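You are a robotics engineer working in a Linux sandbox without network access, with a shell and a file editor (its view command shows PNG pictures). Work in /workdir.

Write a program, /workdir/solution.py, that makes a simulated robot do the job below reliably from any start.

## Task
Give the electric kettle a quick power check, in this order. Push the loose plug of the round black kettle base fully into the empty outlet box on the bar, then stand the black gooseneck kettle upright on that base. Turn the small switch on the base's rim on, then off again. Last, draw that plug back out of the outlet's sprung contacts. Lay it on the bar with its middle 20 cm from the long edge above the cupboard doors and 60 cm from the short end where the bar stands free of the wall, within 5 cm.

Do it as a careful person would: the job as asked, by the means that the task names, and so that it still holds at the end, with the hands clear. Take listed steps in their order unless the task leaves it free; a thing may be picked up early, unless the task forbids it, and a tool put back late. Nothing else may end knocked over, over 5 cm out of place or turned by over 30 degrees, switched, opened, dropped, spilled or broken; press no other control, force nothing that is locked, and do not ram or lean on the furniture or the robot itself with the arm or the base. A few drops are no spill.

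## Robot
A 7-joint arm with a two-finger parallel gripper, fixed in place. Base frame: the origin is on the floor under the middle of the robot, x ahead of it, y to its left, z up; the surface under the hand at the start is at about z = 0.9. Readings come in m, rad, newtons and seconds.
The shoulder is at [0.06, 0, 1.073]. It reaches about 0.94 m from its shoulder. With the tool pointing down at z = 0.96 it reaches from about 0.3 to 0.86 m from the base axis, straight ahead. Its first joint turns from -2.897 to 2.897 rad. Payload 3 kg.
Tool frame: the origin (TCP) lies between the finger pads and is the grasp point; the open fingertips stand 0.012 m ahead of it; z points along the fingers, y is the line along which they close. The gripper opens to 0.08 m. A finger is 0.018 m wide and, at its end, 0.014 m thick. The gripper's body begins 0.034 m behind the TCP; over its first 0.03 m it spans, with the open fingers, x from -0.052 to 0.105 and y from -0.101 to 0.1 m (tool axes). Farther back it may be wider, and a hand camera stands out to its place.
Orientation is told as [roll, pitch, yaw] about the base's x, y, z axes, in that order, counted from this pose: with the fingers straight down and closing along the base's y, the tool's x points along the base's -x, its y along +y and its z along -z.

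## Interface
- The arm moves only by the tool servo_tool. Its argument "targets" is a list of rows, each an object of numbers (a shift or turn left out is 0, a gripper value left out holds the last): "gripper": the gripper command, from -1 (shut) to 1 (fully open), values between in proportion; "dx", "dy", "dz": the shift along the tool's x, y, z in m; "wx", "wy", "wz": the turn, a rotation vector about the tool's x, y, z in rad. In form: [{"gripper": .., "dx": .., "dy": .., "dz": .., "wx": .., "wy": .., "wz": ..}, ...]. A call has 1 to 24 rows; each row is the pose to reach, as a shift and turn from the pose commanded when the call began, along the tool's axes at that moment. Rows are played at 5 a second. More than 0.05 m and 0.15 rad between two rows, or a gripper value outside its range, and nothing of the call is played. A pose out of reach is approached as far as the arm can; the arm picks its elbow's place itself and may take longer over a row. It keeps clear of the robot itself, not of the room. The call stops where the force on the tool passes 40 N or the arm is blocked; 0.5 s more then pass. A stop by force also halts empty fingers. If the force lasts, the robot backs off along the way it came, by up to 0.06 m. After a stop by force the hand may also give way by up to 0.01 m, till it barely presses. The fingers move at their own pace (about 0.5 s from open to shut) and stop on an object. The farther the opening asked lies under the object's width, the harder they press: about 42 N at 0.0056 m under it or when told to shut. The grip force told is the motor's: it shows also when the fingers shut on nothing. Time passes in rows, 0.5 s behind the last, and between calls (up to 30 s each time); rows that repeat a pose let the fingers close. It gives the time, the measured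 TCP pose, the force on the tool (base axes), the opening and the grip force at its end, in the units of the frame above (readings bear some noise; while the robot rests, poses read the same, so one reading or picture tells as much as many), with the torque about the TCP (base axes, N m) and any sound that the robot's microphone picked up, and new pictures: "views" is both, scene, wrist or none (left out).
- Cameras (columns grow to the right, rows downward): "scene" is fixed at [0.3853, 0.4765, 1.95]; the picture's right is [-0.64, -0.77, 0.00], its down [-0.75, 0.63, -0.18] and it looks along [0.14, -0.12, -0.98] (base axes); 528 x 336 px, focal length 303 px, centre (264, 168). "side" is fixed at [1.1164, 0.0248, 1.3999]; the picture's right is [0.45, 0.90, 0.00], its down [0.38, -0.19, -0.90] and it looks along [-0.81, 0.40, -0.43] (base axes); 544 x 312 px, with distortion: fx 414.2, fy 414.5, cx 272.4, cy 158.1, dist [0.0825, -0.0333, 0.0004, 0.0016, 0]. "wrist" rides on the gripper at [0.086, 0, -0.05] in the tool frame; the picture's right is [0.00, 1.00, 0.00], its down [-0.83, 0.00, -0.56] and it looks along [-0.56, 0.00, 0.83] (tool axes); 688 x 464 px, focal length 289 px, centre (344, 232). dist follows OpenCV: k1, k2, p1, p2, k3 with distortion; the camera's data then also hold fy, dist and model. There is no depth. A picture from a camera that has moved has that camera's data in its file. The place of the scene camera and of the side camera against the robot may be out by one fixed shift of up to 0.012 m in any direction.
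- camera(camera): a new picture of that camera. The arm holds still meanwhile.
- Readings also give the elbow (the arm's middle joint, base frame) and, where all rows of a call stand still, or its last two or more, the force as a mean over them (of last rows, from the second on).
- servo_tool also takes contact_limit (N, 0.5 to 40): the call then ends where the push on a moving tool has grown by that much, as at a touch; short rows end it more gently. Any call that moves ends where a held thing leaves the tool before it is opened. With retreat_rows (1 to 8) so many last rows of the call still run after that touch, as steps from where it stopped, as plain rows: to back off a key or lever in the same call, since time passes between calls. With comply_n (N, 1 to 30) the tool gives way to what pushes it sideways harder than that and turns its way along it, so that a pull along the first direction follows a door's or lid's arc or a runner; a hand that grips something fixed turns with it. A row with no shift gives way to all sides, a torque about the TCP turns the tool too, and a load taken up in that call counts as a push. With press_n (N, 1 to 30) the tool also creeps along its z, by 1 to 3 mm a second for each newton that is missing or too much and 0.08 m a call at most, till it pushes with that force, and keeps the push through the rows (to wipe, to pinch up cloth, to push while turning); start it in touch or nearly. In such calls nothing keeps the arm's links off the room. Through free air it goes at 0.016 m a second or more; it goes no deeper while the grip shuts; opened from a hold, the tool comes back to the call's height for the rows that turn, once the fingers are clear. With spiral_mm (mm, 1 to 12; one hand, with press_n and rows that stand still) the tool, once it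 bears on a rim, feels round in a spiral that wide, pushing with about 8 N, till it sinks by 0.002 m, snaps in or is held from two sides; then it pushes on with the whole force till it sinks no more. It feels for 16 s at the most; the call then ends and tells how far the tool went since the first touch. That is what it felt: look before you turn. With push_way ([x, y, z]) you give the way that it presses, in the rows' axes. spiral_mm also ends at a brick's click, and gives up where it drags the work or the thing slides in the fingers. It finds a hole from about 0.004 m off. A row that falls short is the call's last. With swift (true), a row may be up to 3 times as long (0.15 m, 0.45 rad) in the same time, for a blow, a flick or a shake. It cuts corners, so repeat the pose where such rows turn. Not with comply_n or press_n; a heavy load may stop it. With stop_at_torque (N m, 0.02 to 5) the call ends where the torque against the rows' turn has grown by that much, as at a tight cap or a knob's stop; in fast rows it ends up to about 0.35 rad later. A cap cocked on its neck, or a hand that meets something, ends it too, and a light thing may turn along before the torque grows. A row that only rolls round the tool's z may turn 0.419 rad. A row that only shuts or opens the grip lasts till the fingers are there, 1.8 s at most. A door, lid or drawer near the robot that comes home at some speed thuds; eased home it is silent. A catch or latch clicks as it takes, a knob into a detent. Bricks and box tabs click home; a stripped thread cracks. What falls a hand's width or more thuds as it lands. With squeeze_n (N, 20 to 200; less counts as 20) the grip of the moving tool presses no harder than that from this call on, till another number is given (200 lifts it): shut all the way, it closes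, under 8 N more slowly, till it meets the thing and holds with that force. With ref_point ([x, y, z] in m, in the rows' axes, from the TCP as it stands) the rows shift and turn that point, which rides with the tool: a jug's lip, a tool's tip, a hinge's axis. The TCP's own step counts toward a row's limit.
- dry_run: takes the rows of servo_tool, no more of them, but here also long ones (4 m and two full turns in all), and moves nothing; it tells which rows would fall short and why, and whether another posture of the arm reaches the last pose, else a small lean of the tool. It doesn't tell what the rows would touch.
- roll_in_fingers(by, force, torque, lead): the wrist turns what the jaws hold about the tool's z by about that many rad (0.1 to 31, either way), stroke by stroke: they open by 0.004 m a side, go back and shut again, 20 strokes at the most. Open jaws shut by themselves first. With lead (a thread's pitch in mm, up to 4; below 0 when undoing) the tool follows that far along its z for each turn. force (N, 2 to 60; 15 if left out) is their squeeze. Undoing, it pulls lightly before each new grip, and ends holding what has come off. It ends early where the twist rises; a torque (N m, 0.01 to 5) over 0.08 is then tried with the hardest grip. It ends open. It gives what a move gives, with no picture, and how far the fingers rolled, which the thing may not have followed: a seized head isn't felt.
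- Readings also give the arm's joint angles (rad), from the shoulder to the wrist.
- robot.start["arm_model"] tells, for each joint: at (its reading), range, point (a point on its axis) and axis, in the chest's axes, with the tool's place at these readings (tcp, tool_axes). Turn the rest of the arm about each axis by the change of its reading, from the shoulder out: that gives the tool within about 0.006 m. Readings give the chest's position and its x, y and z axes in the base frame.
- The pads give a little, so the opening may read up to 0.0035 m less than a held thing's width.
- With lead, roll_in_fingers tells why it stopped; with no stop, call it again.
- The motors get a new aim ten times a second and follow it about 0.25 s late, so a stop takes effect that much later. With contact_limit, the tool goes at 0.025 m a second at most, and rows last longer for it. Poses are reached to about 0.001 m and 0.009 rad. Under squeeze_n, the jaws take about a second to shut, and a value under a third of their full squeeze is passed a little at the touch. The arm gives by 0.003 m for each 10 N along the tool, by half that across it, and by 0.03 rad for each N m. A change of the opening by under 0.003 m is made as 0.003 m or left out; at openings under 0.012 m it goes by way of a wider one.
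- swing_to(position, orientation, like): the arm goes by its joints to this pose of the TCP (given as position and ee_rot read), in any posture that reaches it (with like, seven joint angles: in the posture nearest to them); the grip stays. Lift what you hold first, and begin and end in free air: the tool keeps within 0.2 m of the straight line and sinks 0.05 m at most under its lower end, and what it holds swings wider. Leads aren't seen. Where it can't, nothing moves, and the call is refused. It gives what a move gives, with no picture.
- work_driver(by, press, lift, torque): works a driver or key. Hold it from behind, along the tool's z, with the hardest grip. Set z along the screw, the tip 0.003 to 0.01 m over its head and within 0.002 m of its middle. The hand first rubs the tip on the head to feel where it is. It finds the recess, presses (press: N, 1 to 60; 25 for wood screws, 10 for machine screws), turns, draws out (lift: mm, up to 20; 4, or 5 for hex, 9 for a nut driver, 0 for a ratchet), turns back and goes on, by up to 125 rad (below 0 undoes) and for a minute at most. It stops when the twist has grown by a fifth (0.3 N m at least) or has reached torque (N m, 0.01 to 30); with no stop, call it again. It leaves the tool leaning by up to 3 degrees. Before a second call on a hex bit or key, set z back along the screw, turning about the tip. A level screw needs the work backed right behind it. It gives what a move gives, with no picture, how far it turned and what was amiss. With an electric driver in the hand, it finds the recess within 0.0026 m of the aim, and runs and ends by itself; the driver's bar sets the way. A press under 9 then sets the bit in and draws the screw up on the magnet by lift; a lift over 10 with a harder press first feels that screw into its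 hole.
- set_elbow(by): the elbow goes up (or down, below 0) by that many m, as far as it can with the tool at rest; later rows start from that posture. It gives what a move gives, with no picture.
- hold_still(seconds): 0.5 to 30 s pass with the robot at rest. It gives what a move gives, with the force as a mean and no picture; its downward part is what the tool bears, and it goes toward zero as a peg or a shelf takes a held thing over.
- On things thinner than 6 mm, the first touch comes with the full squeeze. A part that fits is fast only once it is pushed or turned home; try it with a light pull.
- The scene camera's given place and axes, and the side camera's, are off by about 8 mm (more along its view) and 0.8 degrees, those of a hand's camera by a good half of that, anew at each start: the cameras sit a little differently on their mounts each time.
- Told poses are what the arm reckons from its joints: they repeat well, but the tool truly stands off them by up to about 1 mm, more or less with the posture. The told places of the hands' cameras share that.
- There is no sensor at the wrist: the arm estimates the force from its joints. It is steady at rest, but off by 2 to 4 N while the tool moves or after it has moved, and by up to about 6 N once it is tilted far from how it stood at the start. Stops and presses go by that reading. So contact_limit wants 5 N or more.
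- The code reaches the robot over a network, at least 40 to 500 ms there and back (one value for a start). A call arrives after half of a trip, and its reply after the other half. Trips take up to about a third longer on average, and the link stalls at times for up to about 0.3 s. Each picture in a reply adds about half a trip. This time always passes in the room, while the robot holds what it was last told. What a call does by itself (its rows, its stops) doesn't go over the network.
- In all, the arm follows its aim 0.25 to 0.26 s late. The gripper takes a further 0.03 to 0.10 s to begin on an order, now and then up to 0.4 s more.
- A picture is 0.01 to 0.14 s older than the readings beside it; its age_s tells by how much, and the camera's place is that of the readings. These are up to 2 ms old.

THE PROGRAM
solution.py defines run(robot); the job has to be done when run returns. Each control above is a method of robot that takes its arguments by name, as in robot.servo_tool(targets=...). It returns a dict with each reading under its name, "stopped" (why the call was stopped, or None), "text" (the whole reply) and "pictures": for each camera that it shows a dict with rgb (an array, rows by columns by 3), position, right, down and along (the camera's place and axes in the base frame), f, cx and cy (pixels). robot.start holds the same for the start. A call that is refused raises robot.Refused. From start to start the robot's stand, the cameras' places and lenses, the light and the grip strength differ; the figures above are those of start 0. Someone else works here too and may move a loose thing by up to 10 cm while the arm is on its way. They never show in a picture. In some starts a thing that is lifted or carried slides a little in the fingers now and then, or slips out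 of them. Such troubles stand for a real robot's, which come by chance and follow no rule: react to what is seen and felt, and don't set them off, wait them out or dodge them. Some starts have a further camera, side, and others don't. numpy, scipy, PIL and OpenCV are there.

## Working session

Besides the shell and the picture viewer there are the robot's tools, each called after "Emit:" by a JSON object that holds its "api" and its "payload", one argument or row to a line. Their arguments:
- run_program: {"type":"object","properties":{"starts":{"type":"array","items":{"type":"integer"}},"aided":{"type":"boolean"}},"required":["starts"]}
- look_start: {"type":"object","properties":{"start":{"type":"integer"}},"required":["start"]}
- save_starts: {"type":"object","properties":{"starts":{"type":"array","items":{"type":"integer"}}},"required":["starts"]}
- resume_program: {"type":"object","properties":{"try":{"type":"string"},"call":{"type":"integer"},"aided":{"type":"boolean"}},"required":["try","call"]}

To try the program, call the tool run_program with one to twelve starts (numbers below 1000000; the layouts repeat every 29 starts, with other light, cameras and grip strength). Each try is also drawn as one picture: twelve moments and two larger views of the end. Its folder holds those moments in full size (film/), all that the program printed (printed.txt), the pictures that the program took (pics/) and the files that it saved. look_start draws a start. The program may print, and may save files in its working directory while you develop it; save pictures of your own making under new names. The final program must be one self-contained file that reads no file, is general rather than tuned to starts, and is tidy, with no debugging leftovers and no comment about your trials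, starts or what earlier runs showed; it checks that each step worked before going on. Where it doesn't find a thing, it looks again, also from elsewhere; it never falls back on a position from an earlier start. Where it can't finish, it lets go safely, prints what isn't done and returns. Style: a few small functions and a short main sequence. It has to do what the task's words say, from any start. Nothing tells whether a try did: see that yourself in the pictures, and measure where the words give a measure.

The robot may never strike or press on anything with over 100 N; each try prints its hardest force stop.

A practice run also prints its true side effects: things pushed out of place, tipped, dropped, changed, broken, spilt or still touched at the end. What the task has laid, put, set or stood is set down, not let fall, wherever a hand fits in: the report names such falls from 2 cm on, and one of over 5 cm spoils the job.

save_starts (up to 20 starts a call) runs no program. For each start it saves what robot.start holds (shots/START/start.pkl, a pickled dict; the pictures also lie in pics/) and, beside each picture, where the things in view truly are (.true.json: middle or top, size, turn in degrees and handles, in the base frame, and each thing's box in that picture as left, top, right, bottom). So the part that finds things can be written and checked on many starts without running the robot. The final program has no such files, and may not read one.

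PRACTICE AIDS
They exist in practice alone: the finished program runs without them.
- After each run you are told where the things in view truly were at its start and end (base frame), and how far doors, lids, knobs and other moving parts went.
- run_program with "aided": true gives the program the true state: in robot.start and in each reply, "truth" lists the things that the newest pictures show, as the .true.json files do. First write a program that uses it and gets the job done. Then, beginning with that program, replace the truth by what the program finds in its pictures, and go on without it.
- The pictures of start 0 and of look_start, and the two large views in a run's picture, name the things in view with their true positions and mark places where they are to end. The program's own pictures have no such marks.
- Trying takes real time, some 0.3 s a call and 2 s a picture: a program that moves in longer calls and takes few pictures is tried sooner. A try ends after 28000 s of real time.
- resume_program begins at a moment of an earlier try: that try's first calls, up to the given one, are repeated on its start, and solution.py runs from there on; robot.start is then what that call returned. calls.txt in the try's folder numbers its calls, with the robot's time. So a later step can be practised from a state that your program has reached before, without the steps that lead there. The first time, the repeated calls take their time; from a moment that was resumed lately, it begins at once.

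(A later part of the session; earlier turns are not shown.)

```bash
cd /workdir; ls; cat vis_dev.py
```

```text
aided_body.py
arm_dev.py
base_dev.py
cal0.py
cal1.py
col_dev.py
data_dev.py
kin_dev.py
lib_dev.py
logs_dev.py
mont.py
pics
rect.py
runs
shots
solution.py
start0
tune_dev.py
vis_dev.py
import itertools

import cv2
import numpy as np
from scipy.ndimage import map_coordinates
from scipy.optimize import least_squares
from scipy.spatial.transform import Rotation

BAR = 0.9
UP = np.array([0.0, 0.0, 1.0])
PIN_SPACING = 0.019
HOLE_HEIGHT = 0.062


class Pose:
    def __init__(self, p=(0, 0, 0), R=np.eye(3)):
        self.p, self.R = np.array(p, float), R

    def __matmul__(self, other):
        return Pose(self(other.p), self.R @ other.R)

    def __call__(self, points):
        return np.asarray(points) @ self.R.T + self.p

    def __add__(self, shift):
        return Pose(self.p + shift, self.R)

    def inverse(self):
        return Pose(-self.p @ self.R, self.R.T)

    def moved(self, twist):
        return self @ Pose(twist[:3], Rotation.from_rotvec(twist[3:]).as_matrix())

    def twist_to(self, other):
        step = self.inverse() @ other
        return np.r_[step.p, Rotation.from_matrix(step.R).as_rotvec()]


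def turned(yaw=0.0, pitch=0.0, roll=0.0):
    return Rotation.from_euler('xyz', [roll, pitch, yaw]).as_matrix()


def heading(vector):
    return np.arctan2(vector[1], vector[0])


def way(yaw):
    return np.array([np.cos(yaw), np.sin(yaw), 0.0])


DOWN = np.diag([-1.0, 1.0, -1.0])


def box(x, y, z):
    return np.array(list(itertools.product(x, y, z)))


def tool_pose(reply):
    return Pose(reply['position'], turned(*reply['ee_rot'][::-1]) @ DOWN)


class View:
    def __init__(self, reply, mount):
        picture = reply['pictures']['wrist']
        self.mount = mount
        self.tool = tool_pose(reply)
        self.told = Pose(picture['position'], np.c_[picture['right'], picture['down'], picture['along']])
        self.focal, self.centre = picture['f'], np.array([picture['cx'], picture['cy']]) - 0.5
        self.grey = cv2.GaussianBlur(picture['rgb'].mean(2).astype(np.float32), (0, 0), 0.7) + 4
        self.rgb = picture['rgb']
        half = reply['finger_gap'] / 2
        fingers = [self.tool(part * [1, side, 1] + [0, side * half, 0]) for part in FINGER for side in (-1, 1)]
        self.clear = 1 - self.cover(fingers)

    def camera(self):
        return self.told.moved(self.mount)

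    def project(self, points):
        seen = self.camera().inverse()(points)
        return seen[..., :2] / np.maximum(seen[..., 2:], 5e-3) * self.focal + self.centre

    def on_level(self, pixels, z):
        camera = self.camera()
        rays = np.c_[(pixels - self.centre) / self.focal, np.ones(len(pixels))] @ camera.R.T
        return camera.p + rays * (z - camera.p[2]) / np.minimum(rays[:, 2:], -1e-3)

    def cover(self, parts):
        mask = np.zeros(self.grey.shape, np.float32)
        for part in parts:
            cv2.fillConvexPoly(mask, cv2.convexHull(self.project(part).round().astype(np.int32)), 1)
        return mask


def sample(image, pixels):
    return map_coordinates(image, [pixels[..., 1], pixels[..., 0]], order=1)


FINGER = [box((-0.012, 0.012), (-0.002, 0.018), (-0.009, 0.014)),
          np.r_[box((-0.012, 0.012), (0.003, 0.018), [0]), box((-0.014, 0.014), (0.01, 0.032), [-0.04])]]
HOLES = np.array([[0, -PIN_SPACING / 2, 0], [0, PIN_SPACING / 2, 0]])


def dark_dots(view):
    around = cv2.morphologyEx(view.grey, cv2.MORPH_CLOSE, np.ones((19, 19)))
    depth = (1 - view.grey / around) * (around > 0.6 * np.percentile(view.grey, 80)) * view.clear
    depth -= np.clip(0.08 / (view.told.p[2] - BAR - HOLE_HEIGHT), 0.17, 0.4)
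    _, labels, stats, centres = cv2.connectedComponentsWithStats((depth > 0).astype(np.uint8))
    distance = np.linalg.norm(view.on_level(centres, BAR + HOLE_HEIGHT) - view.camera().p, axis=1)
    size = stats[:, 2:4].max(1) * distance / view.focal
    dots = []
    for label in np.flatnonzero((size > 0.002) & (size < 0.013)):
        rows, columns = np.nonzero(labels == label)
        dots.append(np.average([columns, rows], axis=1, weights=depth[rows, columns]))
    return np.reshape(dots, (-1, 2))


def hole_pairs(view):
    dots = dark_dots(view)
    places = view.on_level(dots, BAR + HOLE_HEIGHT)
    for i, j in itertools.permutations(range(len(dots)), 2):
        span = places[j] - places[i]
        facing = np.cross(span, UP)
        if abs(np.linalg.norm(span) - PIN_SPACING) < 0.003 and facing @ (view.camera().p - places[i]) > 0:
            yield dots[[i, j]], Pose(places[[i, j]].mean(0), turned(heading(facing)))


def agreeing(pairs, guess):
    def distance(pair):
        return np.linalg.norm(guess.twist_to(pair[1]) / ([0.03] * 3 + [0.35] * 3))

    nearest = {view: min(found, key=distance) for view, found in pairs.items() if found}
    return {view: pair[0] for view, pair in nearest.items() if distance(pair) < 1}


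def find_outlet(views):
    pairs = {view: list(hole_pairs(view)) for view in views}
    guesses = [pair[1] for view in views[::-1] for pair in pairs[view]]
    guess = max(guesses, key=lambda pose: len(agreeing(pairs, pose)), default=None)
    sightings = agreeing(pairs, guess)
    if len(sightings) < 3:
        return None
    mount = views[0].mount

    def misfit(x):
        mount[:] = x[:6]
        holes = Pose(x[6:9], turned(x[9]))(HOLES)
        errors = [(view.project(holes) - dots).ravel() for view, dots in sightings.items()]
        return np.concatenate(errors + [x[:6] * 0.3 / 0.007])

    x = np.r_[mount, guess.p, heading(guess.R[:, 0])]
    for scale in (5, 0.7):
        x = least_squares(misfit, x, loss='cauchy', f_scale=scale, x_scale=0.01).x
    mount[:] = x[:6]
    find_outlet.e = misfit(x)[:-6]
    return Pose(x[6:9], turned(x[9]))


def outline(view, parts, hidden):
    points, normals = [], []
    for part in parts:
        pixels = view.project(part)
        loop = cv2.convexHull(pixels.astype(np.float32), returnPoints=False)[:, 0]
        loop = np.r_[loop, loop[0]]
        sides = np.diff(pixels[loop], axis=0)
        lengths = np.linalg.norm(sides, axis=1) + 1e-9
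        ends = np.cumsum(lengths)
        along = np.arange(0, ends[-1], max(2.5, ends[-1] / 200))
        side = np.searchsorted(ends, along)
        back = ((ends[side] - along) / lengths[side])[:, None]
        points.append(part[loop[side]] * back + part[loop[side + 1]] * (1 - back))
        normals.append(sides[side, ::-1] * [1, -1] / lengths[side, None])
    points, normals = np.concatenate(points), np.concatenate(normals)
    free = view.clear * (1 - view.cover([*parts, *hidden]))
    keep = sample(free, view.project(points) + 2 * normals) > 0.7
    return points[keep], normals[keep]


def edges(view, parts, reach, hidden=()):
    points, normals = outline(view, parts, hidden)
    steps = np.arange(-reach - 2, reach + 2.1, 0.5)
    pixels = view.project(points)
    profiles = sample(view.grey, pixels[:, None] + steps[:, None] * normals[:, None]) + 1
    rise = np.log(profiles[:, 8:] / profiles[:, :-8])
    best = np.argmax(rise * (1 - 0.4 * np.abs(steps[4:-4]) / reach), axis=1)
    window = np.take_along_axis(profiles, best[:, None] + np.arange(9), axis=1)
    slope = np.maximum(np.diff(window), 0) ** 2 + 1e-9
    offsets = steps[best] + 0.25 + 0.5 * (slope * np.arange(8)).sum(1) / slope.sum(1)
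    return points, normals, pixels + offsets[:, None] * normals, window[:, -1] > 1.15 * window[:, 0]


def match(views, shape, pose, hidden=(), within=1.5):
    hits = []
    for view in views:
        points, _, found, strong = edges(view, [pose(part) for part in shape], 2 * within, hidden)
        hits.extend(strong & (np.linalg.norm(found - view.project(points), axis=1) < within))
    return np.sum(hits) / max(len(hits), 30)


def fit(views, shape, pose, slack, hidden=(), reaches=(12, 8, 4, 3)):
    x = np.zeros(6)
    for reach in reaches:
        now = pose.moved(x * slack)
        marks = [edges(view, [now(part) for part in shape], reach, hidden) for view in views]

        def misfit(x):
            move = pose.moved(x * slack) @ now.inverse()
            errors = np.concatenate([((view.project(move(points)) - found) * normals).sum(1) * strong
                                     for view, (points, normals, found, strong) in zip(views, marks)])
            return np.r_[np.arctan(errors * 3 / reach) * reach / 3, x]

        x = least_squares(misfit, x, method='lm', max_nfev=40).x
    return pose.moved(x * slack)


CELL = 0.005
GRID = np.stack(np.meshgrid(np.arange(-0.1, 1.1, CELL), np.arange(-1.1, 1.2, CELL), [0], indexing='ij'), -1)[:, :, 0]


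def plan(views, z):
    layers = []
    for view in views:
        pixels = view.project(GRID + UP * z)
        layers.append(np.ma.array(np.log(sample(view.grey, pixels) + 1), mask=sample(view.clear, pixels) < 0.99))
    return np.ma.median(np.ma.stack(layers), axis=0)


def blur(image, kernel):
    weight = cv2.filter2D(1.0 - np.ma.getmaskarray(image), -1, kernel / kernel.sum())
    return np.ma.array(cv2.filter2D(image.filled(0), -1, kernel / kernel.sum()), mask=weight < 0.6) / weight


def dark_spots(views, z, radius, near, within, count=3):
    light = plan(views, z)
    size = int(radius / CELL) + 6
    distance = np.hypot(*np.ogrid[-size:size + 1, -size:size + 1]) * CELL
    ring = (distance > radius + 0.01) & (distance < radius + 0.025)
    score = (blur(light, ring) - blur(light, distance < radius)).filled(0)
    score *= np.linalg.norm(GRID[..., :2] - near[:2], axis=2) < within
    for _ in range(count):
        spot = GRID.reshape(-1, 3)[score.argmax()]
        if score.max() > 0.2:
            yield spot
        score *= np.linalg.norm(GRID - spot, axis=2) > 1.5 * radius


def find(views, thing, near=np.zeros(3), within=1.05):
    poses = []
    for spot in dark_spots(views, BAR + thing.waist, thing.radius, near, within):
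        for rest in thing.rests:
            pose = fit(views, thing.core, Pose(spot) @ rest, [0.02, 0.02, 0, 0, 0, 0], reaches=(20, 10, 5))
            turns = [Pose(pose.p, turned(yaw) @ pose.R) for yaw in np.arange(24) * np.pi / 12]
            turns.sort(key=lambda turn: -match(views, thing.shape, turn, within=3))
            poses += [fit(views, thing.shape, turn, thing.slack) for turn in turns[:thing.seeds]]
    best = max(poses, key=lambda pose: match(views, thing.shape, pose), default=None)
    find.q = sorted([round(float(match(views, thing.shape, pose)), 2) for pose in poses])[::-1]
    return best if best and match(views, thing.shape, best) > 0.7 else None


def find_corner(views, base):
    light = plan(views, BAR)
    slope = np.stack([cv2.Sobel(light.filled(np.nan), -1, *order, ksize=5) for order in ((0, 1), (1, 0))], -1)
    steep = np.linalg.norm(np.nan_to_num(slope), axis=2) > 10
    places, slopes = GRID[steep], slope[steep] / np.linalg.norm(slope[steep], axis=1)[:, None]
    lines = []
    for yaw in heading(base.p) + np.radians(np.arange(-80, 80, 0.25)):
        depth = places @ way(yaw)
        along = (slopes @ way(yaw)[:2] > 0.95) & (depth > 0.05) & (depth < base.p @ way(yaw) - 0.05)
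        votes = np.convolve(np.bincount((depth[along] / CELL).astype(int), minlength=3), [1, 2, 1], 'same')
        lines.append((votes.max(), yaw, (votes.argmax() + 0.5) * CELL))
    votes, yaw, depth = max(lines)
    edge = Pose(way(yaw) * depth, turned(yaw))
    run = np.arange(-1.2, 1.2, CELL)
    strip = edge(np.c_[run * 0 + 0.02, run, run * 0])
    profile = sample(light.filled(np.nan), (strip - GRID[0, 0])[:, 1::-1] / CELL)
    profile[profile == 0] = np.nan
    total = np.cumsum(np.nan_to_num(profile - np.nanpercentile(profile, 75) + 0.9))
    low, high = total[0] - total.min(), total.max() - total[-1]
    find_corner.q = votes, low, high
    end, inward = (total.argmin(), 1) if low > high else (total.argmax(), -1)
    return edge([0, run[end], BAR]), edge.R[:, 0], edge.R[:, 1] * inward


def rounded(half, radius, middle=(0, 0, 0)):
    ball = np.array([turned(a, b)[:, 0] for a in np.arange(16) * np.pi / 8 for b in np.arange(-4, 5) * np.pi / 8])
    return middle + ball * radius + np.sign(ball.round(6) + 1e-9) * (np.array(half) - radius)


def lathe(*profile):
    ring = np.array([way(a) for a in np.arange(48) * np.pi / 24])
    return np.concatenate([ring * radius + UP * z for radius, z in profile])


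def tube(*knots):
    balls = [rounded([radius] * 3, radius, (x, 0, z)) for x, z, radius in knots]
    return [np.r_[a, b] for a, b in zip(balls, balls[1:])]


PLUG = [rounded((0.020, 0.018, 0.012), 0.0066)] + tube((0.018, 0.002, 0.0056), (0.029, 0.002, 0.0056))
DISC = lathe((0.082, 0.001), (0.083, 0.022))
TAB = box((0.075, 0.1175), (-0.029, 0.029), (0.0, 0.0095))
PADDLE = box((0.088, 0.126), (-0.0125, 0.0125), (0.0225, 0.0265))
BASE = [DISC, TAB, PADDLE]
BELLY = [(0.070, 0.002), (0.0708, 0.02), (0.0695, 0.031), (0.0662, 0.044), (0.0573, 0.074), (0.0477, 0.104),
         (0.0441, 0.129), (0.0419, 0.149)]
POT = ([lathe(*BELLY[:4])] + [lathe(*BELLY[i:i + 2]) for i in range(3, 7)]
       + [lathe((0.043, 0.146), (0.043, 0.152), (0.01, 0.159)), lathe((0.0141, 0.165), (0.0141, 0.174))])
HANDLE = tube((-0.115, 0.042, 0.010), (-0.112, 0.088, 0.0124), (-0.103, 0.124, 0.010))
SPOUT = tube((0.090, 0.03, 0.005), (0.101, 0.089, 0.0045), (0.1095, 0.132, 0.004), (0.134, 0.133, 0.0035))
KETTLE = POT + HANDLE + SPOUT

from collections import namedtuple
Thing = namedtuple('Thing', 'shape core waist radius rests slack seeds')
T_BASE = Thing(BASE, [DISC], 0.015, 0.078, [Pose(UP * BAR)], [0.01, 0.01, 0.0005, 0, 0, 0.2], 1)
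T_KETTLE = Thing(KETTLE, POT, 0.04, 0.06, [Pose(UP * BAR)], [0.01, 0.01, 0.0005, 0, 0, 0.2], 1)
T_PLUG = Thing(PLUG, PLUG[:1], 0.03, 0.016, [Pose(UP * (BAR + 0.031)), Pose(UP * (BAR + 0.027), turned(pitch=0.5))], [0.01, 0.01, 0.003, 0.05, 0.2, 0.2], 3)
```

```bash
cd /workdir; cat arm_dev.py; cat aided_body.py; cat logs_dev.py; cat data_dev.py
```

```text
import numpy as np, cv2
from scipy.spatial.transform import Rotation as Rot
UP = np.array([0.0, 0.0, 1.0])
def rot(roll=0.0, pitch=0.0, yaw=0.0):
    return Rot.from_euler('xyz', [roll, pitch, yaw]).as_matrix() @ np.diag([-1.0, 1.0, -1.0])
def lean(az, deg):
    return rot(0, -np.radians(deg), az)
def top(az, deg):
    return lean(az - np.pi, -deg)
def way(az):
    return np.array([np.cos(az), np.sin(az), 0.0])
class Arm:
    def __init__(s, robot):
        s.robot = robot; s.state = robot.start
        s.p, s.R = s.measured()
    def measured(s):
        return np.array(s.state['position']), rot(*s.state['ee_rot'])
    def follow(s, poses, grip=None, step=0.04, turn=0.13, hold=1, **kw):
        path, (p0, R0) = [], (s.p, s.R)
        for p1, R1 in poses:
            w = Rot.from_matrix(R0.T @ R1).as_rotvec()
            n = max(1, int(np.ceil(max(np.linalg.norm(p1 - p0) / step, np.linalg.norm(w) / turn))))
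            path += [(p0 + (p1 - p0) * f, R0 @ Rot.from_rotvec(w * f).as_matrix()) for f in np.arange(1, n + 1) / n]
            p0, R0 = np.array(p1, float), R1
        path += path[-1:] * hold
        views = kw.pop('views', 'none')
        while path:
            part, path = path[:20], path[20:]
            rows = [dict(zip(('dx', 'dy', 'dz', 'wx', 'wy', 'wz'), np.r_[s.R.T @ (p - s.p), Rot.from_matrix(s.R.T @ R).as_rotvec()].tolist())) for p, R in part]
            if grip is not None:
                rows = [dict(r, gripper=grip) for r in rows]
            s.state = s.robot.servo_tool(targets=rows, views='none' if path else views, **kw)
            s.p, s.R = part[-1]
            if s.state['stopped'] or 'out of reach' in s.state['text']:
                p, R = s.measured(); s.p = p
                if Rot.from_matrix(s.R.T @ R).magnitude() > 0.025: s.R = R
                break
        return s.state
    def swing(s, p, R, wrist=None):
        az = np.arctan2(p[1], p[0]); rpy = Rot.from_matrix(R @ rot().T).as_euler('xyz')
        like = [az, 0.2, 0.0, 1.8, 0.0, 1.4, (az - rpy[2] + 0.8 + np.pi) % (2 * np.pi) - np.pi - 0.8]
        if wrist: like[4:] = wrist
        s.state = s.robot.swing_to(position=list(map(float, p)), orientation=rpy.tolist(), like=list(map(float, like)))
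        s.p, s.R = np.array(p, float), R
        if s.state['stopped']: s.p, s.R = s.measured()
        return s.state
    def go(s, p=None, R=None, **kw):
        return s.follow([(s.p if p is None else np.array(p, float), s.R if R is None else R)], **kw)
def sounds(r):
    return [l[:70] for l in r['text'].split('\n') if not l.split(':')[0] in ('time','position','ee_rot','force','ft_torque','finger_gap','grip_force','joint angles','elbow','chest position','chest axes') and not l.startswith('joints allow') and 'mean' not in l]
import pickle
PL, KE, SW, BA = 'kettle base plug', 'gooseneck kettle', 'kettle switch', "kettle's base"
class Stop(Exception): pass
def run(robot):
    a = Arm(robot); T = {}; LOG = []; f = open('log.txt', 'w')
    def rep(tag, name=None):
        r = a.state
        for t in r.get('truth', []):
            o = T.get(t['name']); c = lambda t: np.array(t.get('centre', t.get('top')))
            if o and t['name'] in (PL, KE, BA) and t['name'] != name and np.linalg.norm(c(t) - c(o)) > 0.012: print('MOVED', tag, t['name'], c(o), c(t), t.get('yaw'))
            T[t['name']] = t
        t = T.get(name)
        s = sounds(r)
        print(tag, r['time'], r['position'], 'F', r['force'], r['finger_gap'], '|', t and (t.get('centre'), t.get('yaw'), t.get('tilt'), t.get('now')), s, r['joint angles'], file=f, flush=True)
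        if any(('leant' in x or 'blocked' in x or 'reach' in x) for x in s): print(tag, s); raise Stop
        LOG.append((tag, {k: v for k, v in r.items() if k != 'pictures'}, {k: v for k, v in r['pictures'].items() if k == 'wrist'}))
    def shot(tag, p, R, name=None, **kw):
        a.go(p, R, views='wrist', **kw); rep(tag, name)
    try:
        rep('start')
        a.go(np.r_[a.p[:2], 1.37])
        for az, r, yaw, ln in ((1.0, 0.45, 1.0, -12), (0.5, 0.40, 0.3, -5), (0.0, 0.42, -0.1, -15), (-0.45, 0.45, -0.9, -15), (0.35, 0.55, 1.2, -10)):
            shot('survey', way(az) * r + UP * 1.37, lean(yaw, ln))
        face = np.array(T['socket']['centre']) - [0.011, 0, 0]
        def view(tag, target, az, ln, dist, name=None):
            R = lean(az, ln); shot(tag, target - R @ (np.array([0.086, 0, -0.05]) + dist * np.array([-0.5625, 0, 0.8268])), R, name)
        view('sock', face, 0.6, 15, 0.25); view('sock', face, -0.5, 20, 0.2)
        view('base', np.array(T[BA]['top']), 0.4, -15, 0.28)
        for k in range(3):
            plug = np.array(T[PL]['centre']); az = np.radians(T[PL]['yaw'] - 90)
            view('plug', plug, az - 0.9, 0, 0.22, PL)
            g = np.r_[plug[:2], 0.9365]; R = lean(az, 30)
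            shot('pre', g - 0.08 * R[:, 2], R, PL, grip=0.6)
            if np.linalg.norm(np.array(T[PL]['centre']) - plug) > 0.004: print('moved plug', plug, T[PL]); continue
            shot('at', g, R, PL, step=0.02)
            if np.linalg.norm(np.array(T[PL]['centre']) - plug) > 0.004: print('moved plug late', plug, T[PL]); a.go(g - 0.08 * R[:, 2]); continue
            break
        def inhand(tag, name):
            p, R = a.measured(); t = T[name]; print(tag, (R.T @ (np.array(t['centre']) - p) * 1000).round(), t['yaw'], t['tilt'], a.state['finger_gap'], end=' ; ')
        a.go(grip=-1, hold=3)
        shot('lift', g + [0, 0, 0.025], R, PL, step=0.02); inhand('lift', PL)
        shot('mid', g + [0.01, 0.03, 0.04], lean(np.pi * 0.8, 0), PL); inhand('mid', PL)
        R = top(0, 60)
        shot('front', face - [0.06, 0, -0.005], R, PL); inhand('front', PL)
        d = a.measured()[0] - np.array(T[PL]['centre'])
        if a.state['finger_gap'] < 0.02: print('LOST'); return
        shot('near', face + d - [0.027, 0, 0], R, PL, step=0.02); inhand('near', PL)
        shot('push', face + d + [0.007, 0, 0], R, PL, step=0.003, contact_limit=30); print(sounds(a.state)[-1:], T[PL]['centre'])
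        a.go(grip=0.5, hold=2)
        shot('back', a.p - 0.06 * R[:, 2], R, PL)
        a.go(face + [-0.1, 0, 0.2], top(0, 40), grip=1); a.swing(face + [-0.2, 0, 0.27], lean(1.0, 0)); rep('swing')
        view('base', np.array(T[BA]['top']), 1.2, -10, 0.33)
        k = np.array(T[KE]['centre'])
        view('ket', k, 0.6, 10, 0.33, KE)
        for i in range(3):
            kc = np.array(T[KE]['centre']); az = np.radians(T[KE]['yaw']); k = kc - way(az) * 0.007 - UP * 0.075
            view('ket', kc, az + 0.1, 15, 0.33, KE)
            a.swing(k - way(az) * 0.22 + UP * 0.25, top(az, 65), [2.0, 0.9, 0.55]); rep('swing')
            R = top(az, 80); off = -way(az) * 0.0885 + UP * 0.098; g = k + off
            shot('kpre', g - 0.08 * R[:, 2], R, KE, step=0.02)
            if np.linalg.norm(np.array(T[KE]['centre']) - kc) > 0.004: print('moved kettle', kc, T[KE]); a.go(k - way(az) * 0.22 + UP * 0.25, top(az, 65)); a.swing(k - way(az) * 0.22 + UP * 0.27, lean(az, 0)); continue
            break
        shot('kat', g, R, KE, step=0.02)
        shot('kgrip', g, R, KE, grip=-1, hold=3); inhand('kgrip', KE)
        shot('klift', g + UP * 0.04, R, KE, step=0.005, hold=2); inhand('klift', KE)
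        b = np.array(T[BA]['top'])
        az = np.radians(72); R = top(az, 80); off = -way(az) * 0.0885 + UP * 0.098
        shot('kover', b + off + UP * 0.022, R, KE, step=0.015, hold=2); inhand('kover', KE)
        b = np.array(T[BA]['top']); k = np.array(T[KE]['centre']) - way(az) * 0.007 - UP * 0.075
        shot('kdown', a.p + b - k - UP * 0.003, R, KE, step=0.003, hold=2)
        a.go(grip=1, hold=3)
        shot('kback', a.p - 0.08 * R[:, 2], R, KE); print(T[KE]['centre'], T[KE]['tilt'], T[BA]['top'])
        a.go(b - way(az) * 0.2 + UP * 0.25, top(az, 65)); rep('kup'); a.swing(b + [-0.15, -0.05, 0.27], lean(0, 10)); rep('swing')
        R = lean(0, 30); b = np.array(T[BA]['top'])
        shot('sw', b + [-0.16, 0, 0.10], R, SW, grip=-1)
        b = np.array(T[BA]['top']); p = b + [-0.118, 0, 0.0244]
        shot('sw', p + UP * 0.008, R, SW)
        shot('on', p - UP * 0.008, R, SW, step=0.002, contact_limit=20); print('on', T[SW]['now'], a.state['force'], end=' ')
        a.go(p + UP * 0.015); R = lean(0, 32); g = b + [-0.117, 0, 0.0105]
        shot('open', g - 0.025 * R[:, 2], R, SW, grip=0.2)
        a.go(g, R, step=0.01); shot('pinch', g, R, SW, grip=-1, hold=4, squeeze_n=30)
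        piv = b + [-0.092, 0, 0.007]
        for d in (6, 11, 15):
            Q = Rot.from_rotvec([0, np.radians(d), 0]).as_matrix()
            shot('off%d' % d, piv + Q @ (g - piv), Q @ R, SW, turn=0.04); print('off', d, T[SW]['now'], a.state['force'][2], end=' ')
        a.go(grip=0.2, hold=2, squeeze_n=200)
        shot('away', b + [-0.17, 0, 0.11], R, SW); print('end', T[SW]['now'])
        a.go(b + [-0.15, -0.05, 0.3], lean(0, 10)); a.swing(face + [-0.08, 0, 0.27], top(0, 20)); rep('swing')
        R = top(0, 15); g = face + [-0.016, 0, 0.011]
        shot('upre', g + [-0.03, 0, 0.1], R, PL, grip=0.5)
        a.go(g - 0.02 * R[:, 2], R); shot('uat', g, R, PL, step=0.005, contact_limit=6)
        a.go(grip=-1, hold=3)
        shot('pull', g - [0.03, 0, 0], R, PL, step=0.003); print(sounds(a.state), end=' '); inhand('pull', PL)
        shot('umid', g + [-0.075, -0.05, 0.0], lean(np.pi * 0.7, 0), PL, step=0.02)
        R = lean(np.pi / 2, 28); goal = face + [-0.235, -0.09, 0]
        shot('over', np.r_[goal[:2], 0.955], R, PL, step=0.02); inhand('over', PL)
        shot('down', np.r_[goal[:2], 0.915], R, PL, step=0.003, contact_limit=5)
        a.go(grip=0.5, hold=3)
        shot('end', a.p - 0.08 * R[:, 2], R, PL); print('end', goal[:2], T[PL]['centre'], T[PL]['tilt'])
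    except Stop: pass
    finally:
        pickle.dump(LOG, open('log.pkl', 'wb'))
import pickle, numpy as np, cv2
def load(run): return pickle.load(open(f'/workdir/runs/{run}/log.pkl','rb'))
def pics(run): return [(t, r, p['wrist']) for t, r, p in load(run) if 'wrist' in p]
def sheet(items, cols, out='/tmp/a.png', gamma=0.7, scale=1.0):
    ims=[]
    for t,im in items:
        im=np.ascontiguousarray((255*(im/255.)**gamma).astype(np.uint8))
        if scale!=1: im=cv2.resize(im,None,fx=scale,fy=scale,interpolation=cv2.INTER_AREA if scale<1 else cv2.INTER_CUBIC)
        cv2.putText(im,t,(4,14),0,0.5,(255,255,0)); ims.append(im)
    h=max(i.shape[0] for i in ims); w=max(i.shape[1] for i in ims)
    W=np.zeros((h*((len(ims)+cols-1)//cols),w*cols,3),np.uint8)
    for k,i in enumerate(ims): W[k//cols*h:k//cols*h+i.shape[0],k%cols*w:k%cols*w+i.shape[1]]=i
    cv2.imwrite(out,W[:,:,::-1])
from logs_dev import *
import vis_dev as V
from vis_dev import *
np.set_printoptions(precision=2,suppress=True,linewidth=200)
RUNS=['016_start3','016_start4','014_start5']+['017_start%d'%i for i in range(6,12)]
def views(run):
    m=np.zeros(6); out=[]
    for t,r,p in pics(run):
        v=View(dict(r,pictures={'wrist':p}),m); v.tag=t; v.truth={x['name']:x for x in r.get('truth',[])}; out.append(v)
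    return out,m
def first(vs,name): return next(v.truth[name] for v in vs if name in v.truth)
def calibrated(run):
    vs,m=views(run); find_outlet(vs[1:10]); o=find_outlet(vs[1:15]); return vs,m,o
def tag(vs,t,k=0): return [v for v in vs if v.tag==t][k]
def overlay(v,parts,crop=None,z=3,pad=25,reach=4):
    pts,n=outline(v,parts,()); uv=v.project(pts); e=edges(v,parts,reach)
    a=np.maximum(uv.min(0)-pad,0).astype(int); b=np.minimum(uv.max(0)+pad,[688,464]).astype(int)
    if crop: z=min(crop[0]/(b-a)[0],crop[1]/(b-a)[1])
    im=cv2.resize(v.rgb[a[1]:b[1],a[0]:b[0]],None,fx=z,fy=z,interpolation=cv2.INTER_CUBIC)
    for P,c in ((uv,(255,0,0)),(e[2][e[3]],(0,255,0))):
        for q in P: cv2.circle(im,tuple((((q-a+.5)*z-.5)*16).astype(int)),14,c,-1,cv2.LINE_AA,4)
    return im
```

```bash
cd /workdir; cut -c1-260 runs/017_start6/log.txt; ls runs/017_start6; cat shots/2/*wrist*.true.json 2>/dev/null | head -50; ls shots/2 | head
```

```text
start 0.0 [0.4786, 0.1936, 1.3176] F [0.0, 0.0, 0.0] 0.08 | None [] [0.384, -0.251, 0.04, 1.71, 0.01, 1.684, 0.426]
survey 4.4 [0.2429, 0.3787, 1.3695] F [2.2, -0.5, 1.9] 0.08 | None [] [0.682, -0.161, 0.365, 1.417, 0.072, 2.082, 0.066]
survey 7.2 [0.3512, 0.1911, 1.3701] F [0.9, 0.5, 2.3] 0.08 | None [] [0.429, -0.461, 0.087, 1.733, 0.061, 1.951, 0.23]
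survey 9.9 [0.4199, -0.0006, 1.3701] F [1.2, -0.8, 0.7] 0.08 | None [] [0.269, -0.305, -0.215, 1.564, -0.021, 2.135, 0.166]
survey 12.9 [0.4048, -0.1964, 1.3701] F [-0.2, -2.1, 0.6] 0.08 | None [] [-0.003, -0.225, -0.461, 1.47, 0.021, 2.112, 0.468]
survey 17.9 [0.5164, 0.1891, 1.3691] F [1.2, 0.5, 0.8] 0.08 | None [] [0.471, 0.037, -0.019, 1.216, -0.131, 2.018, -0.796]
sock 21.2 [0.6881, 0.2873, 1.0985] F [-0.2, 0.1, 0.8] 0.08 | None [] [0.513, 0.286, -0.105, 1.693, 0.094, 0.911, -0.234]
sock 24.5 [0.7088, 0.3706, 1.0611] F [1.0, -0.2, 1.1] 0.08 | None [] [0.812, 0.574, -0.309, 1.365, -0.155, 1.058, 1.129]
base 27.8 [0.4648, 0.4165, 1.1121] F [0.9, -0.7, 1.3] 0.08 | None [] [0.792, 0.232, -0.026, 1.623, 0.096, 1.531, 0.351]
plug 30.5 [0.6208, 0.2557, 1.0526] F [0.0, -0.8, 0.9] 0.08 | ([0.65, 0.28, 0.921], 180.0, 1, None) [] [0.555, 0.223, -0.138, 1.829, 0.033, 1.093, -0.265]
pre 33.6 [0.6504, 0.2405, 1.0053] F [-0.7, 0.6, 0.7] 0.064 | ([0.65, 0.28, 0.921], 180.0, 1, None) [] [0.33, 0.281, -0.049, 1.93, 0.682, 0.894, -1.716]
at 36.0 [0.6502, 0.28, 0.936] F [0.2, -1.8, 0.9] 0.064 | ([0.65, 0.28, 0.921], 180.0, 1, None) [] [0.356, 0.415, 0.005, 1.918, 0.745, 0.754, -1.751]
lift 40.0 [0.6497, 0.2797, 0.9617] F [-0.5, -0.6, -0.8] 0.0358 | ([0.65, 0.28, 0.947], 180.0, 1, None) [] [0.358, 0.374, -0.002, 1.913, 0.716, 0.792, -1.712]
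mid 43.4 [0.6606, 0.3099, 0.9768] F [1.2, -0.9, 0.6] 0.0362 | ([0.667, 0.306, 0.964], -127.0, 31, None) [] [0.504, 0.475, -0.033, 1.653, 0.016, 1.011, -2.044]
front 46.9 [0.7051, 0.34, 0.9672] F [0.1, 0.9, 1.3] 0.0362 | ([0.72, 0.34, 0.967], -90.0, 91, None) [] [1.244, 0.726, -0.937, 1.768, -1.677, 0.045, -0.759]
near 48.6 [0.7232, 0.34, 0.9618] F [-0.3, 0.3, 2.0] 0.0362 | ([0.738, 0.341, 0.961], -90.0, 91, None) [] [1.192, 0.771, -0.915, 1.709, -1.637, 0.035, -0.792]
push 52.6 [0.748, 0.3397, 0.9625] F [-5.3, -1.4, 4.0] 0.0358 | ([0.762, 0.34, 0.962], -90.0, 90, None) ['heard: snap', 'stopped in row 13: the force on the tool changed by as much as was ask'] [1.098, 0.794, -0.85, 1.642, -1.499, 0.031, -0.953]
back 56.4 [0.6964, 0.3396, 0.9919] F [0.2, 0.0, 1.3] 0.0602 | ([0.762, 0.34, 0.962], -90.0, 90, None) [] [1.258, 0.632, -0.922, 1.827, -1.609, 0.091, -0.892]
swing 62.6 [0.5651, 0.3402, 1.2315] F [0.8, -0.3, 1.6] 0.08 | None [] [0.695, 0.169, -0.115, 1.438, 0.019, 1.536, -0.421]
base 64.6 [0.4638, 0.3698, 1.1547] F [2.2, -1.3, 0.7] 0.08 | None [] [0.785, 0.056, -0.017, 1.756, -0.073, 1.485, -0.422]
ket 67.8 [0.357, 0.6298, 1.1775] F [1.1, 0.8, 1.2] 0.08 | ([0.47, 0.707, 0.975], 90.0, 0, None) [] [1.049, 0.358, 0.133, 1.354, -0.145, 1.29, 0.6]
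ket 71.1 [0.4855, 0.5537, 1.1646] F [-0.8, -0.1, 0.5] 0.08 | ([0.47, 0.707, 0.975], 90.0, 0, None) [] [0.681, 0.337, 0.232, 1.443, 0.117, 1.182, -0.812]
swing 75.3 [0.47, 0.4794, 1.1498] F [0.5, 0.6, -0.3] 0.08 | None [] [0.553, -0.024, 0.194, 2.136, 1.515, 0.731, 1.225]
kpre 78.2 [0.4702, 0.5325, 1.0118] F [-1.9, -0.6, 1.3] 0.08 | ([0.47, 0.707, 0.975], 90.0, 0, None) [] [0.552, 0.323, 0.227, 2.087, 2.037, 0.894, 0.614]
kat 80.6 [0.4697, 0.6112, 0.9982] F [-1.1, 0.0, -0.4] 0.08 | ([0.47, 0.707, 0.975], 90.0, 0, None) [] [0.637, 0.499, 0.265, 1.857, 2.077, 0.771, 0.609]
kgrip 83.0 [0.4701, 0.6114, 0.9982] F [-0.1, 0.8, 1.4] 0.0 | ([0.47, 0.709, 0.975], 90.0, 0, None) [] [0.634, 0.501, 0.265, 1.857, 2.082, 0.777, 0.604]
klift 87.4 [0.4701, 0.6117, 1.0383] F [-3.0, -0.3, -12.9] 0.0 | ([0.47, 0.709, 1.013], 90.0, 1, None) [] [0.632, 0.431, 0.278, 1.859, 2.044, 0.74, 0.686]
kover 94.0 [0.4586, 0.3413, 1.0379] F [-3.2, -1.1, -12.9] 0.0 | ([0.489, 0.433, 1.011], 72.0, 2, None) [] [0.382, -0.136, 0.147, 2.604, 2.19, 0.944, 0.559]
kdown 97.3 [0.458, 0.3389, 1.0182] F [-3.3, -2.2, -7.1] 0.0 | ([0.488, 0.431, 0.994], 72.0, 1, None) [] [0.375, -0.086, 0.138, 2.615, 2.217, 1.002, 0.496]
kback 103.3 [0.4333, 0.2643, 1.0309] F [-1.1, 0.6, -0.7] 0.08 | ([0.488, 0.432, 0.993], 72.0, 0, None) [] [0.298, -0.281, 0.049, 2.787, 2.033, 1.058, 0.581]
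kup 105.7 [0.4239, 0.2345, 1.1676] F [-0.9, -0.3, -0.7] 0.08 | None [] [0.26, -0.691, 0.098, 2.716, 1.442, 0.846, 1.332]
swing 109.1 [0.3362, 0.3752, 1.1881] F [1.1, -0.4, 1.0] 0.08 | None [] [1.021, -0.361, -0.026, 2.176, -0.166, 1.236, 1.044]
sw 111.3 [0.3255, 0.4251, 1.0178] F [-0.2, 0.6, 0.6] 0.0 | ([0.378, 0.426, 0.925], None, None, 0.0) [] [0.904, -0.145, 0.201, 2.452, -0.695, 0.71, 1.618]
sw 113.3 [0.3681, 0.4246, 0.9502] F [-0.4, 0.8, 1.7] 0.0 | ([0.378, 0.426, 0.925], None, None, 0.0) [] [0.833, 0.047, 0.166, 2.416, -0.901, 0.571, 1.747]
on 116.7 [0.3679, 0.4248, 0.9361] F [0.0, -2.5, 7.4] 0.0 | ([0.379, 0.426, 0.922], None, None, 14.0) ['heard: click'] [0.831, 0.08, 0.162, 2.412, -0.949, 0.553, 1.794]
open 119.8 [0.3552, 0.4255, 0.95] F [0.5, -0.3, 1.0] 0.0477 | ([0.379, 0.426, 0.922], None, None, 14.0) [] [0.846, 0.035, 0.185, 2.433, -0.972, 0.593, 1.838]
pinch 124.2 [0.3692, 0.4253, 0.9282] F [-0.4, 0.1, 1.6] 0.0256 | ([0.379, 0.426, 0.922], None, None, 14.0) [] [0.831, 0.103, 0.166, 2.407, -1.047, 0.56, 1.888]
off6 126.4 [0.3694, 0.425, 0.9309] F [-1.0, 1.4, -1.4] 0.0256 | ([0.379, 0.426, 0.923], None, None, 8.3) [] [0.803, 0.096, 0.178, 2.405, -0.848, 0.536, 1.702]
off11 128.6 [0.37, 0.4255, 0.9332] F [0.1, 0.3, 0.4] 0.0256 | ([0.379, 0.426, 0.925], None, None, 3.1) [] [0.777, 0.094, 0.195, 2.398, -0.658, 0.536, 1.525]
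off15 130.5 [0.3709, 0.4254, 0.9345] F [0.8, -0.3, 0.4] 0.0256 | ([0.378, 0.426, 0.925], None, None, -0.0) ['heard: click'] [0.759, 0.094, 0.209, 2.388, -0.534, 0.552, 1.412]
away 135.0 [0.3158, 0.4249, 1.0281] F [0.7, -0.3, 0.9] 0.0477 | ([0.379, 0.426, 0.925], None, None, -0.0) [] [0.827, -0.183, 0.304, 2.466, -0.705, 0.724, 1.644]
swing 143.7 [0.685, 0.3397, 1.2317] F [0.2, -0.8, 0.6] 0.0477 | None [] [0.623, 0.316, -0.103, 1.333, -0.152, 1.19, -2.576]
upre 146.0 [0.7187, 0.3398, 1.0731] F [0.5, -1.1, 1.6] 0.0595 | ([0.762, 0.34, 0.962], -90.0, 90, None) [] [0.557, 0.489, -0.07, 1.447, -0.113, 0.983, -2.59]
uat 150.3 [0.7493, 0.3398, 0.9733] F [0.5, -0.5, 1.5] 0.0595 | ([0.762, 0.34, 0.962], -90.0, 90, None) [] [0.546, 0.672, -0.089, 1.412, -0.093, 0.834, -2.604]
pull 156.1 [0.7187, 0.34, 0.9731] F [1.5, -1.3, 1.1] 0.0358 | ([0.732, 0.341, 0.962], -90.0, 90, None) ['heard: pop'] [0.564, 0.579, -0.084, 1.564, -0.108, 0.777, -2.569]
umid 159.3 [0.6736, 0.2901, 0.9732] F [0.6, -1.0, -1.0] 0.0358 | ([0.679, 0.283, 0.959], -144.0, 75, None) [] [0.62, 0.501, -0.211, 1.634, 0.119, 1.023, -1.827]
over 162.4 [0.5301, 0.2492, 0.955] F [-0.2, 0.3, -0.1] 0.0358 | ([0.53, 0.248, 0.938], -180.0, 47, None) [] [0.525, 0.073, -0.113, 2.354, 0.784, 0.665, -1.773]
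down 164.5 [0.5299, 0.25, 0.9509] F [0.2, -1.5, 1.0] 0.0358 | ([0.53, 0.249, 0.934], -180.0, 47, None) ['stopped in row 4: the force on the tool changed by as much as was aske'] [0.524, 0.08, -0.11, 2.356, 0.806, 0.653, -1.794]
end 168.8 [0.5298, 0.2119, 1.0211] F [-0.4, -1.1, -0.1] 0.0602 | ([0.546, 0.258, 0.919], 154.0, 27, None) [] [0.469, -0.086, -0.152, 2.361, 0.648, 0.806, -1.693]
calls.txt
film
film.png
log.pkl
log.txt
pics
printed.txt
solution.py
pics
start.pkl
```

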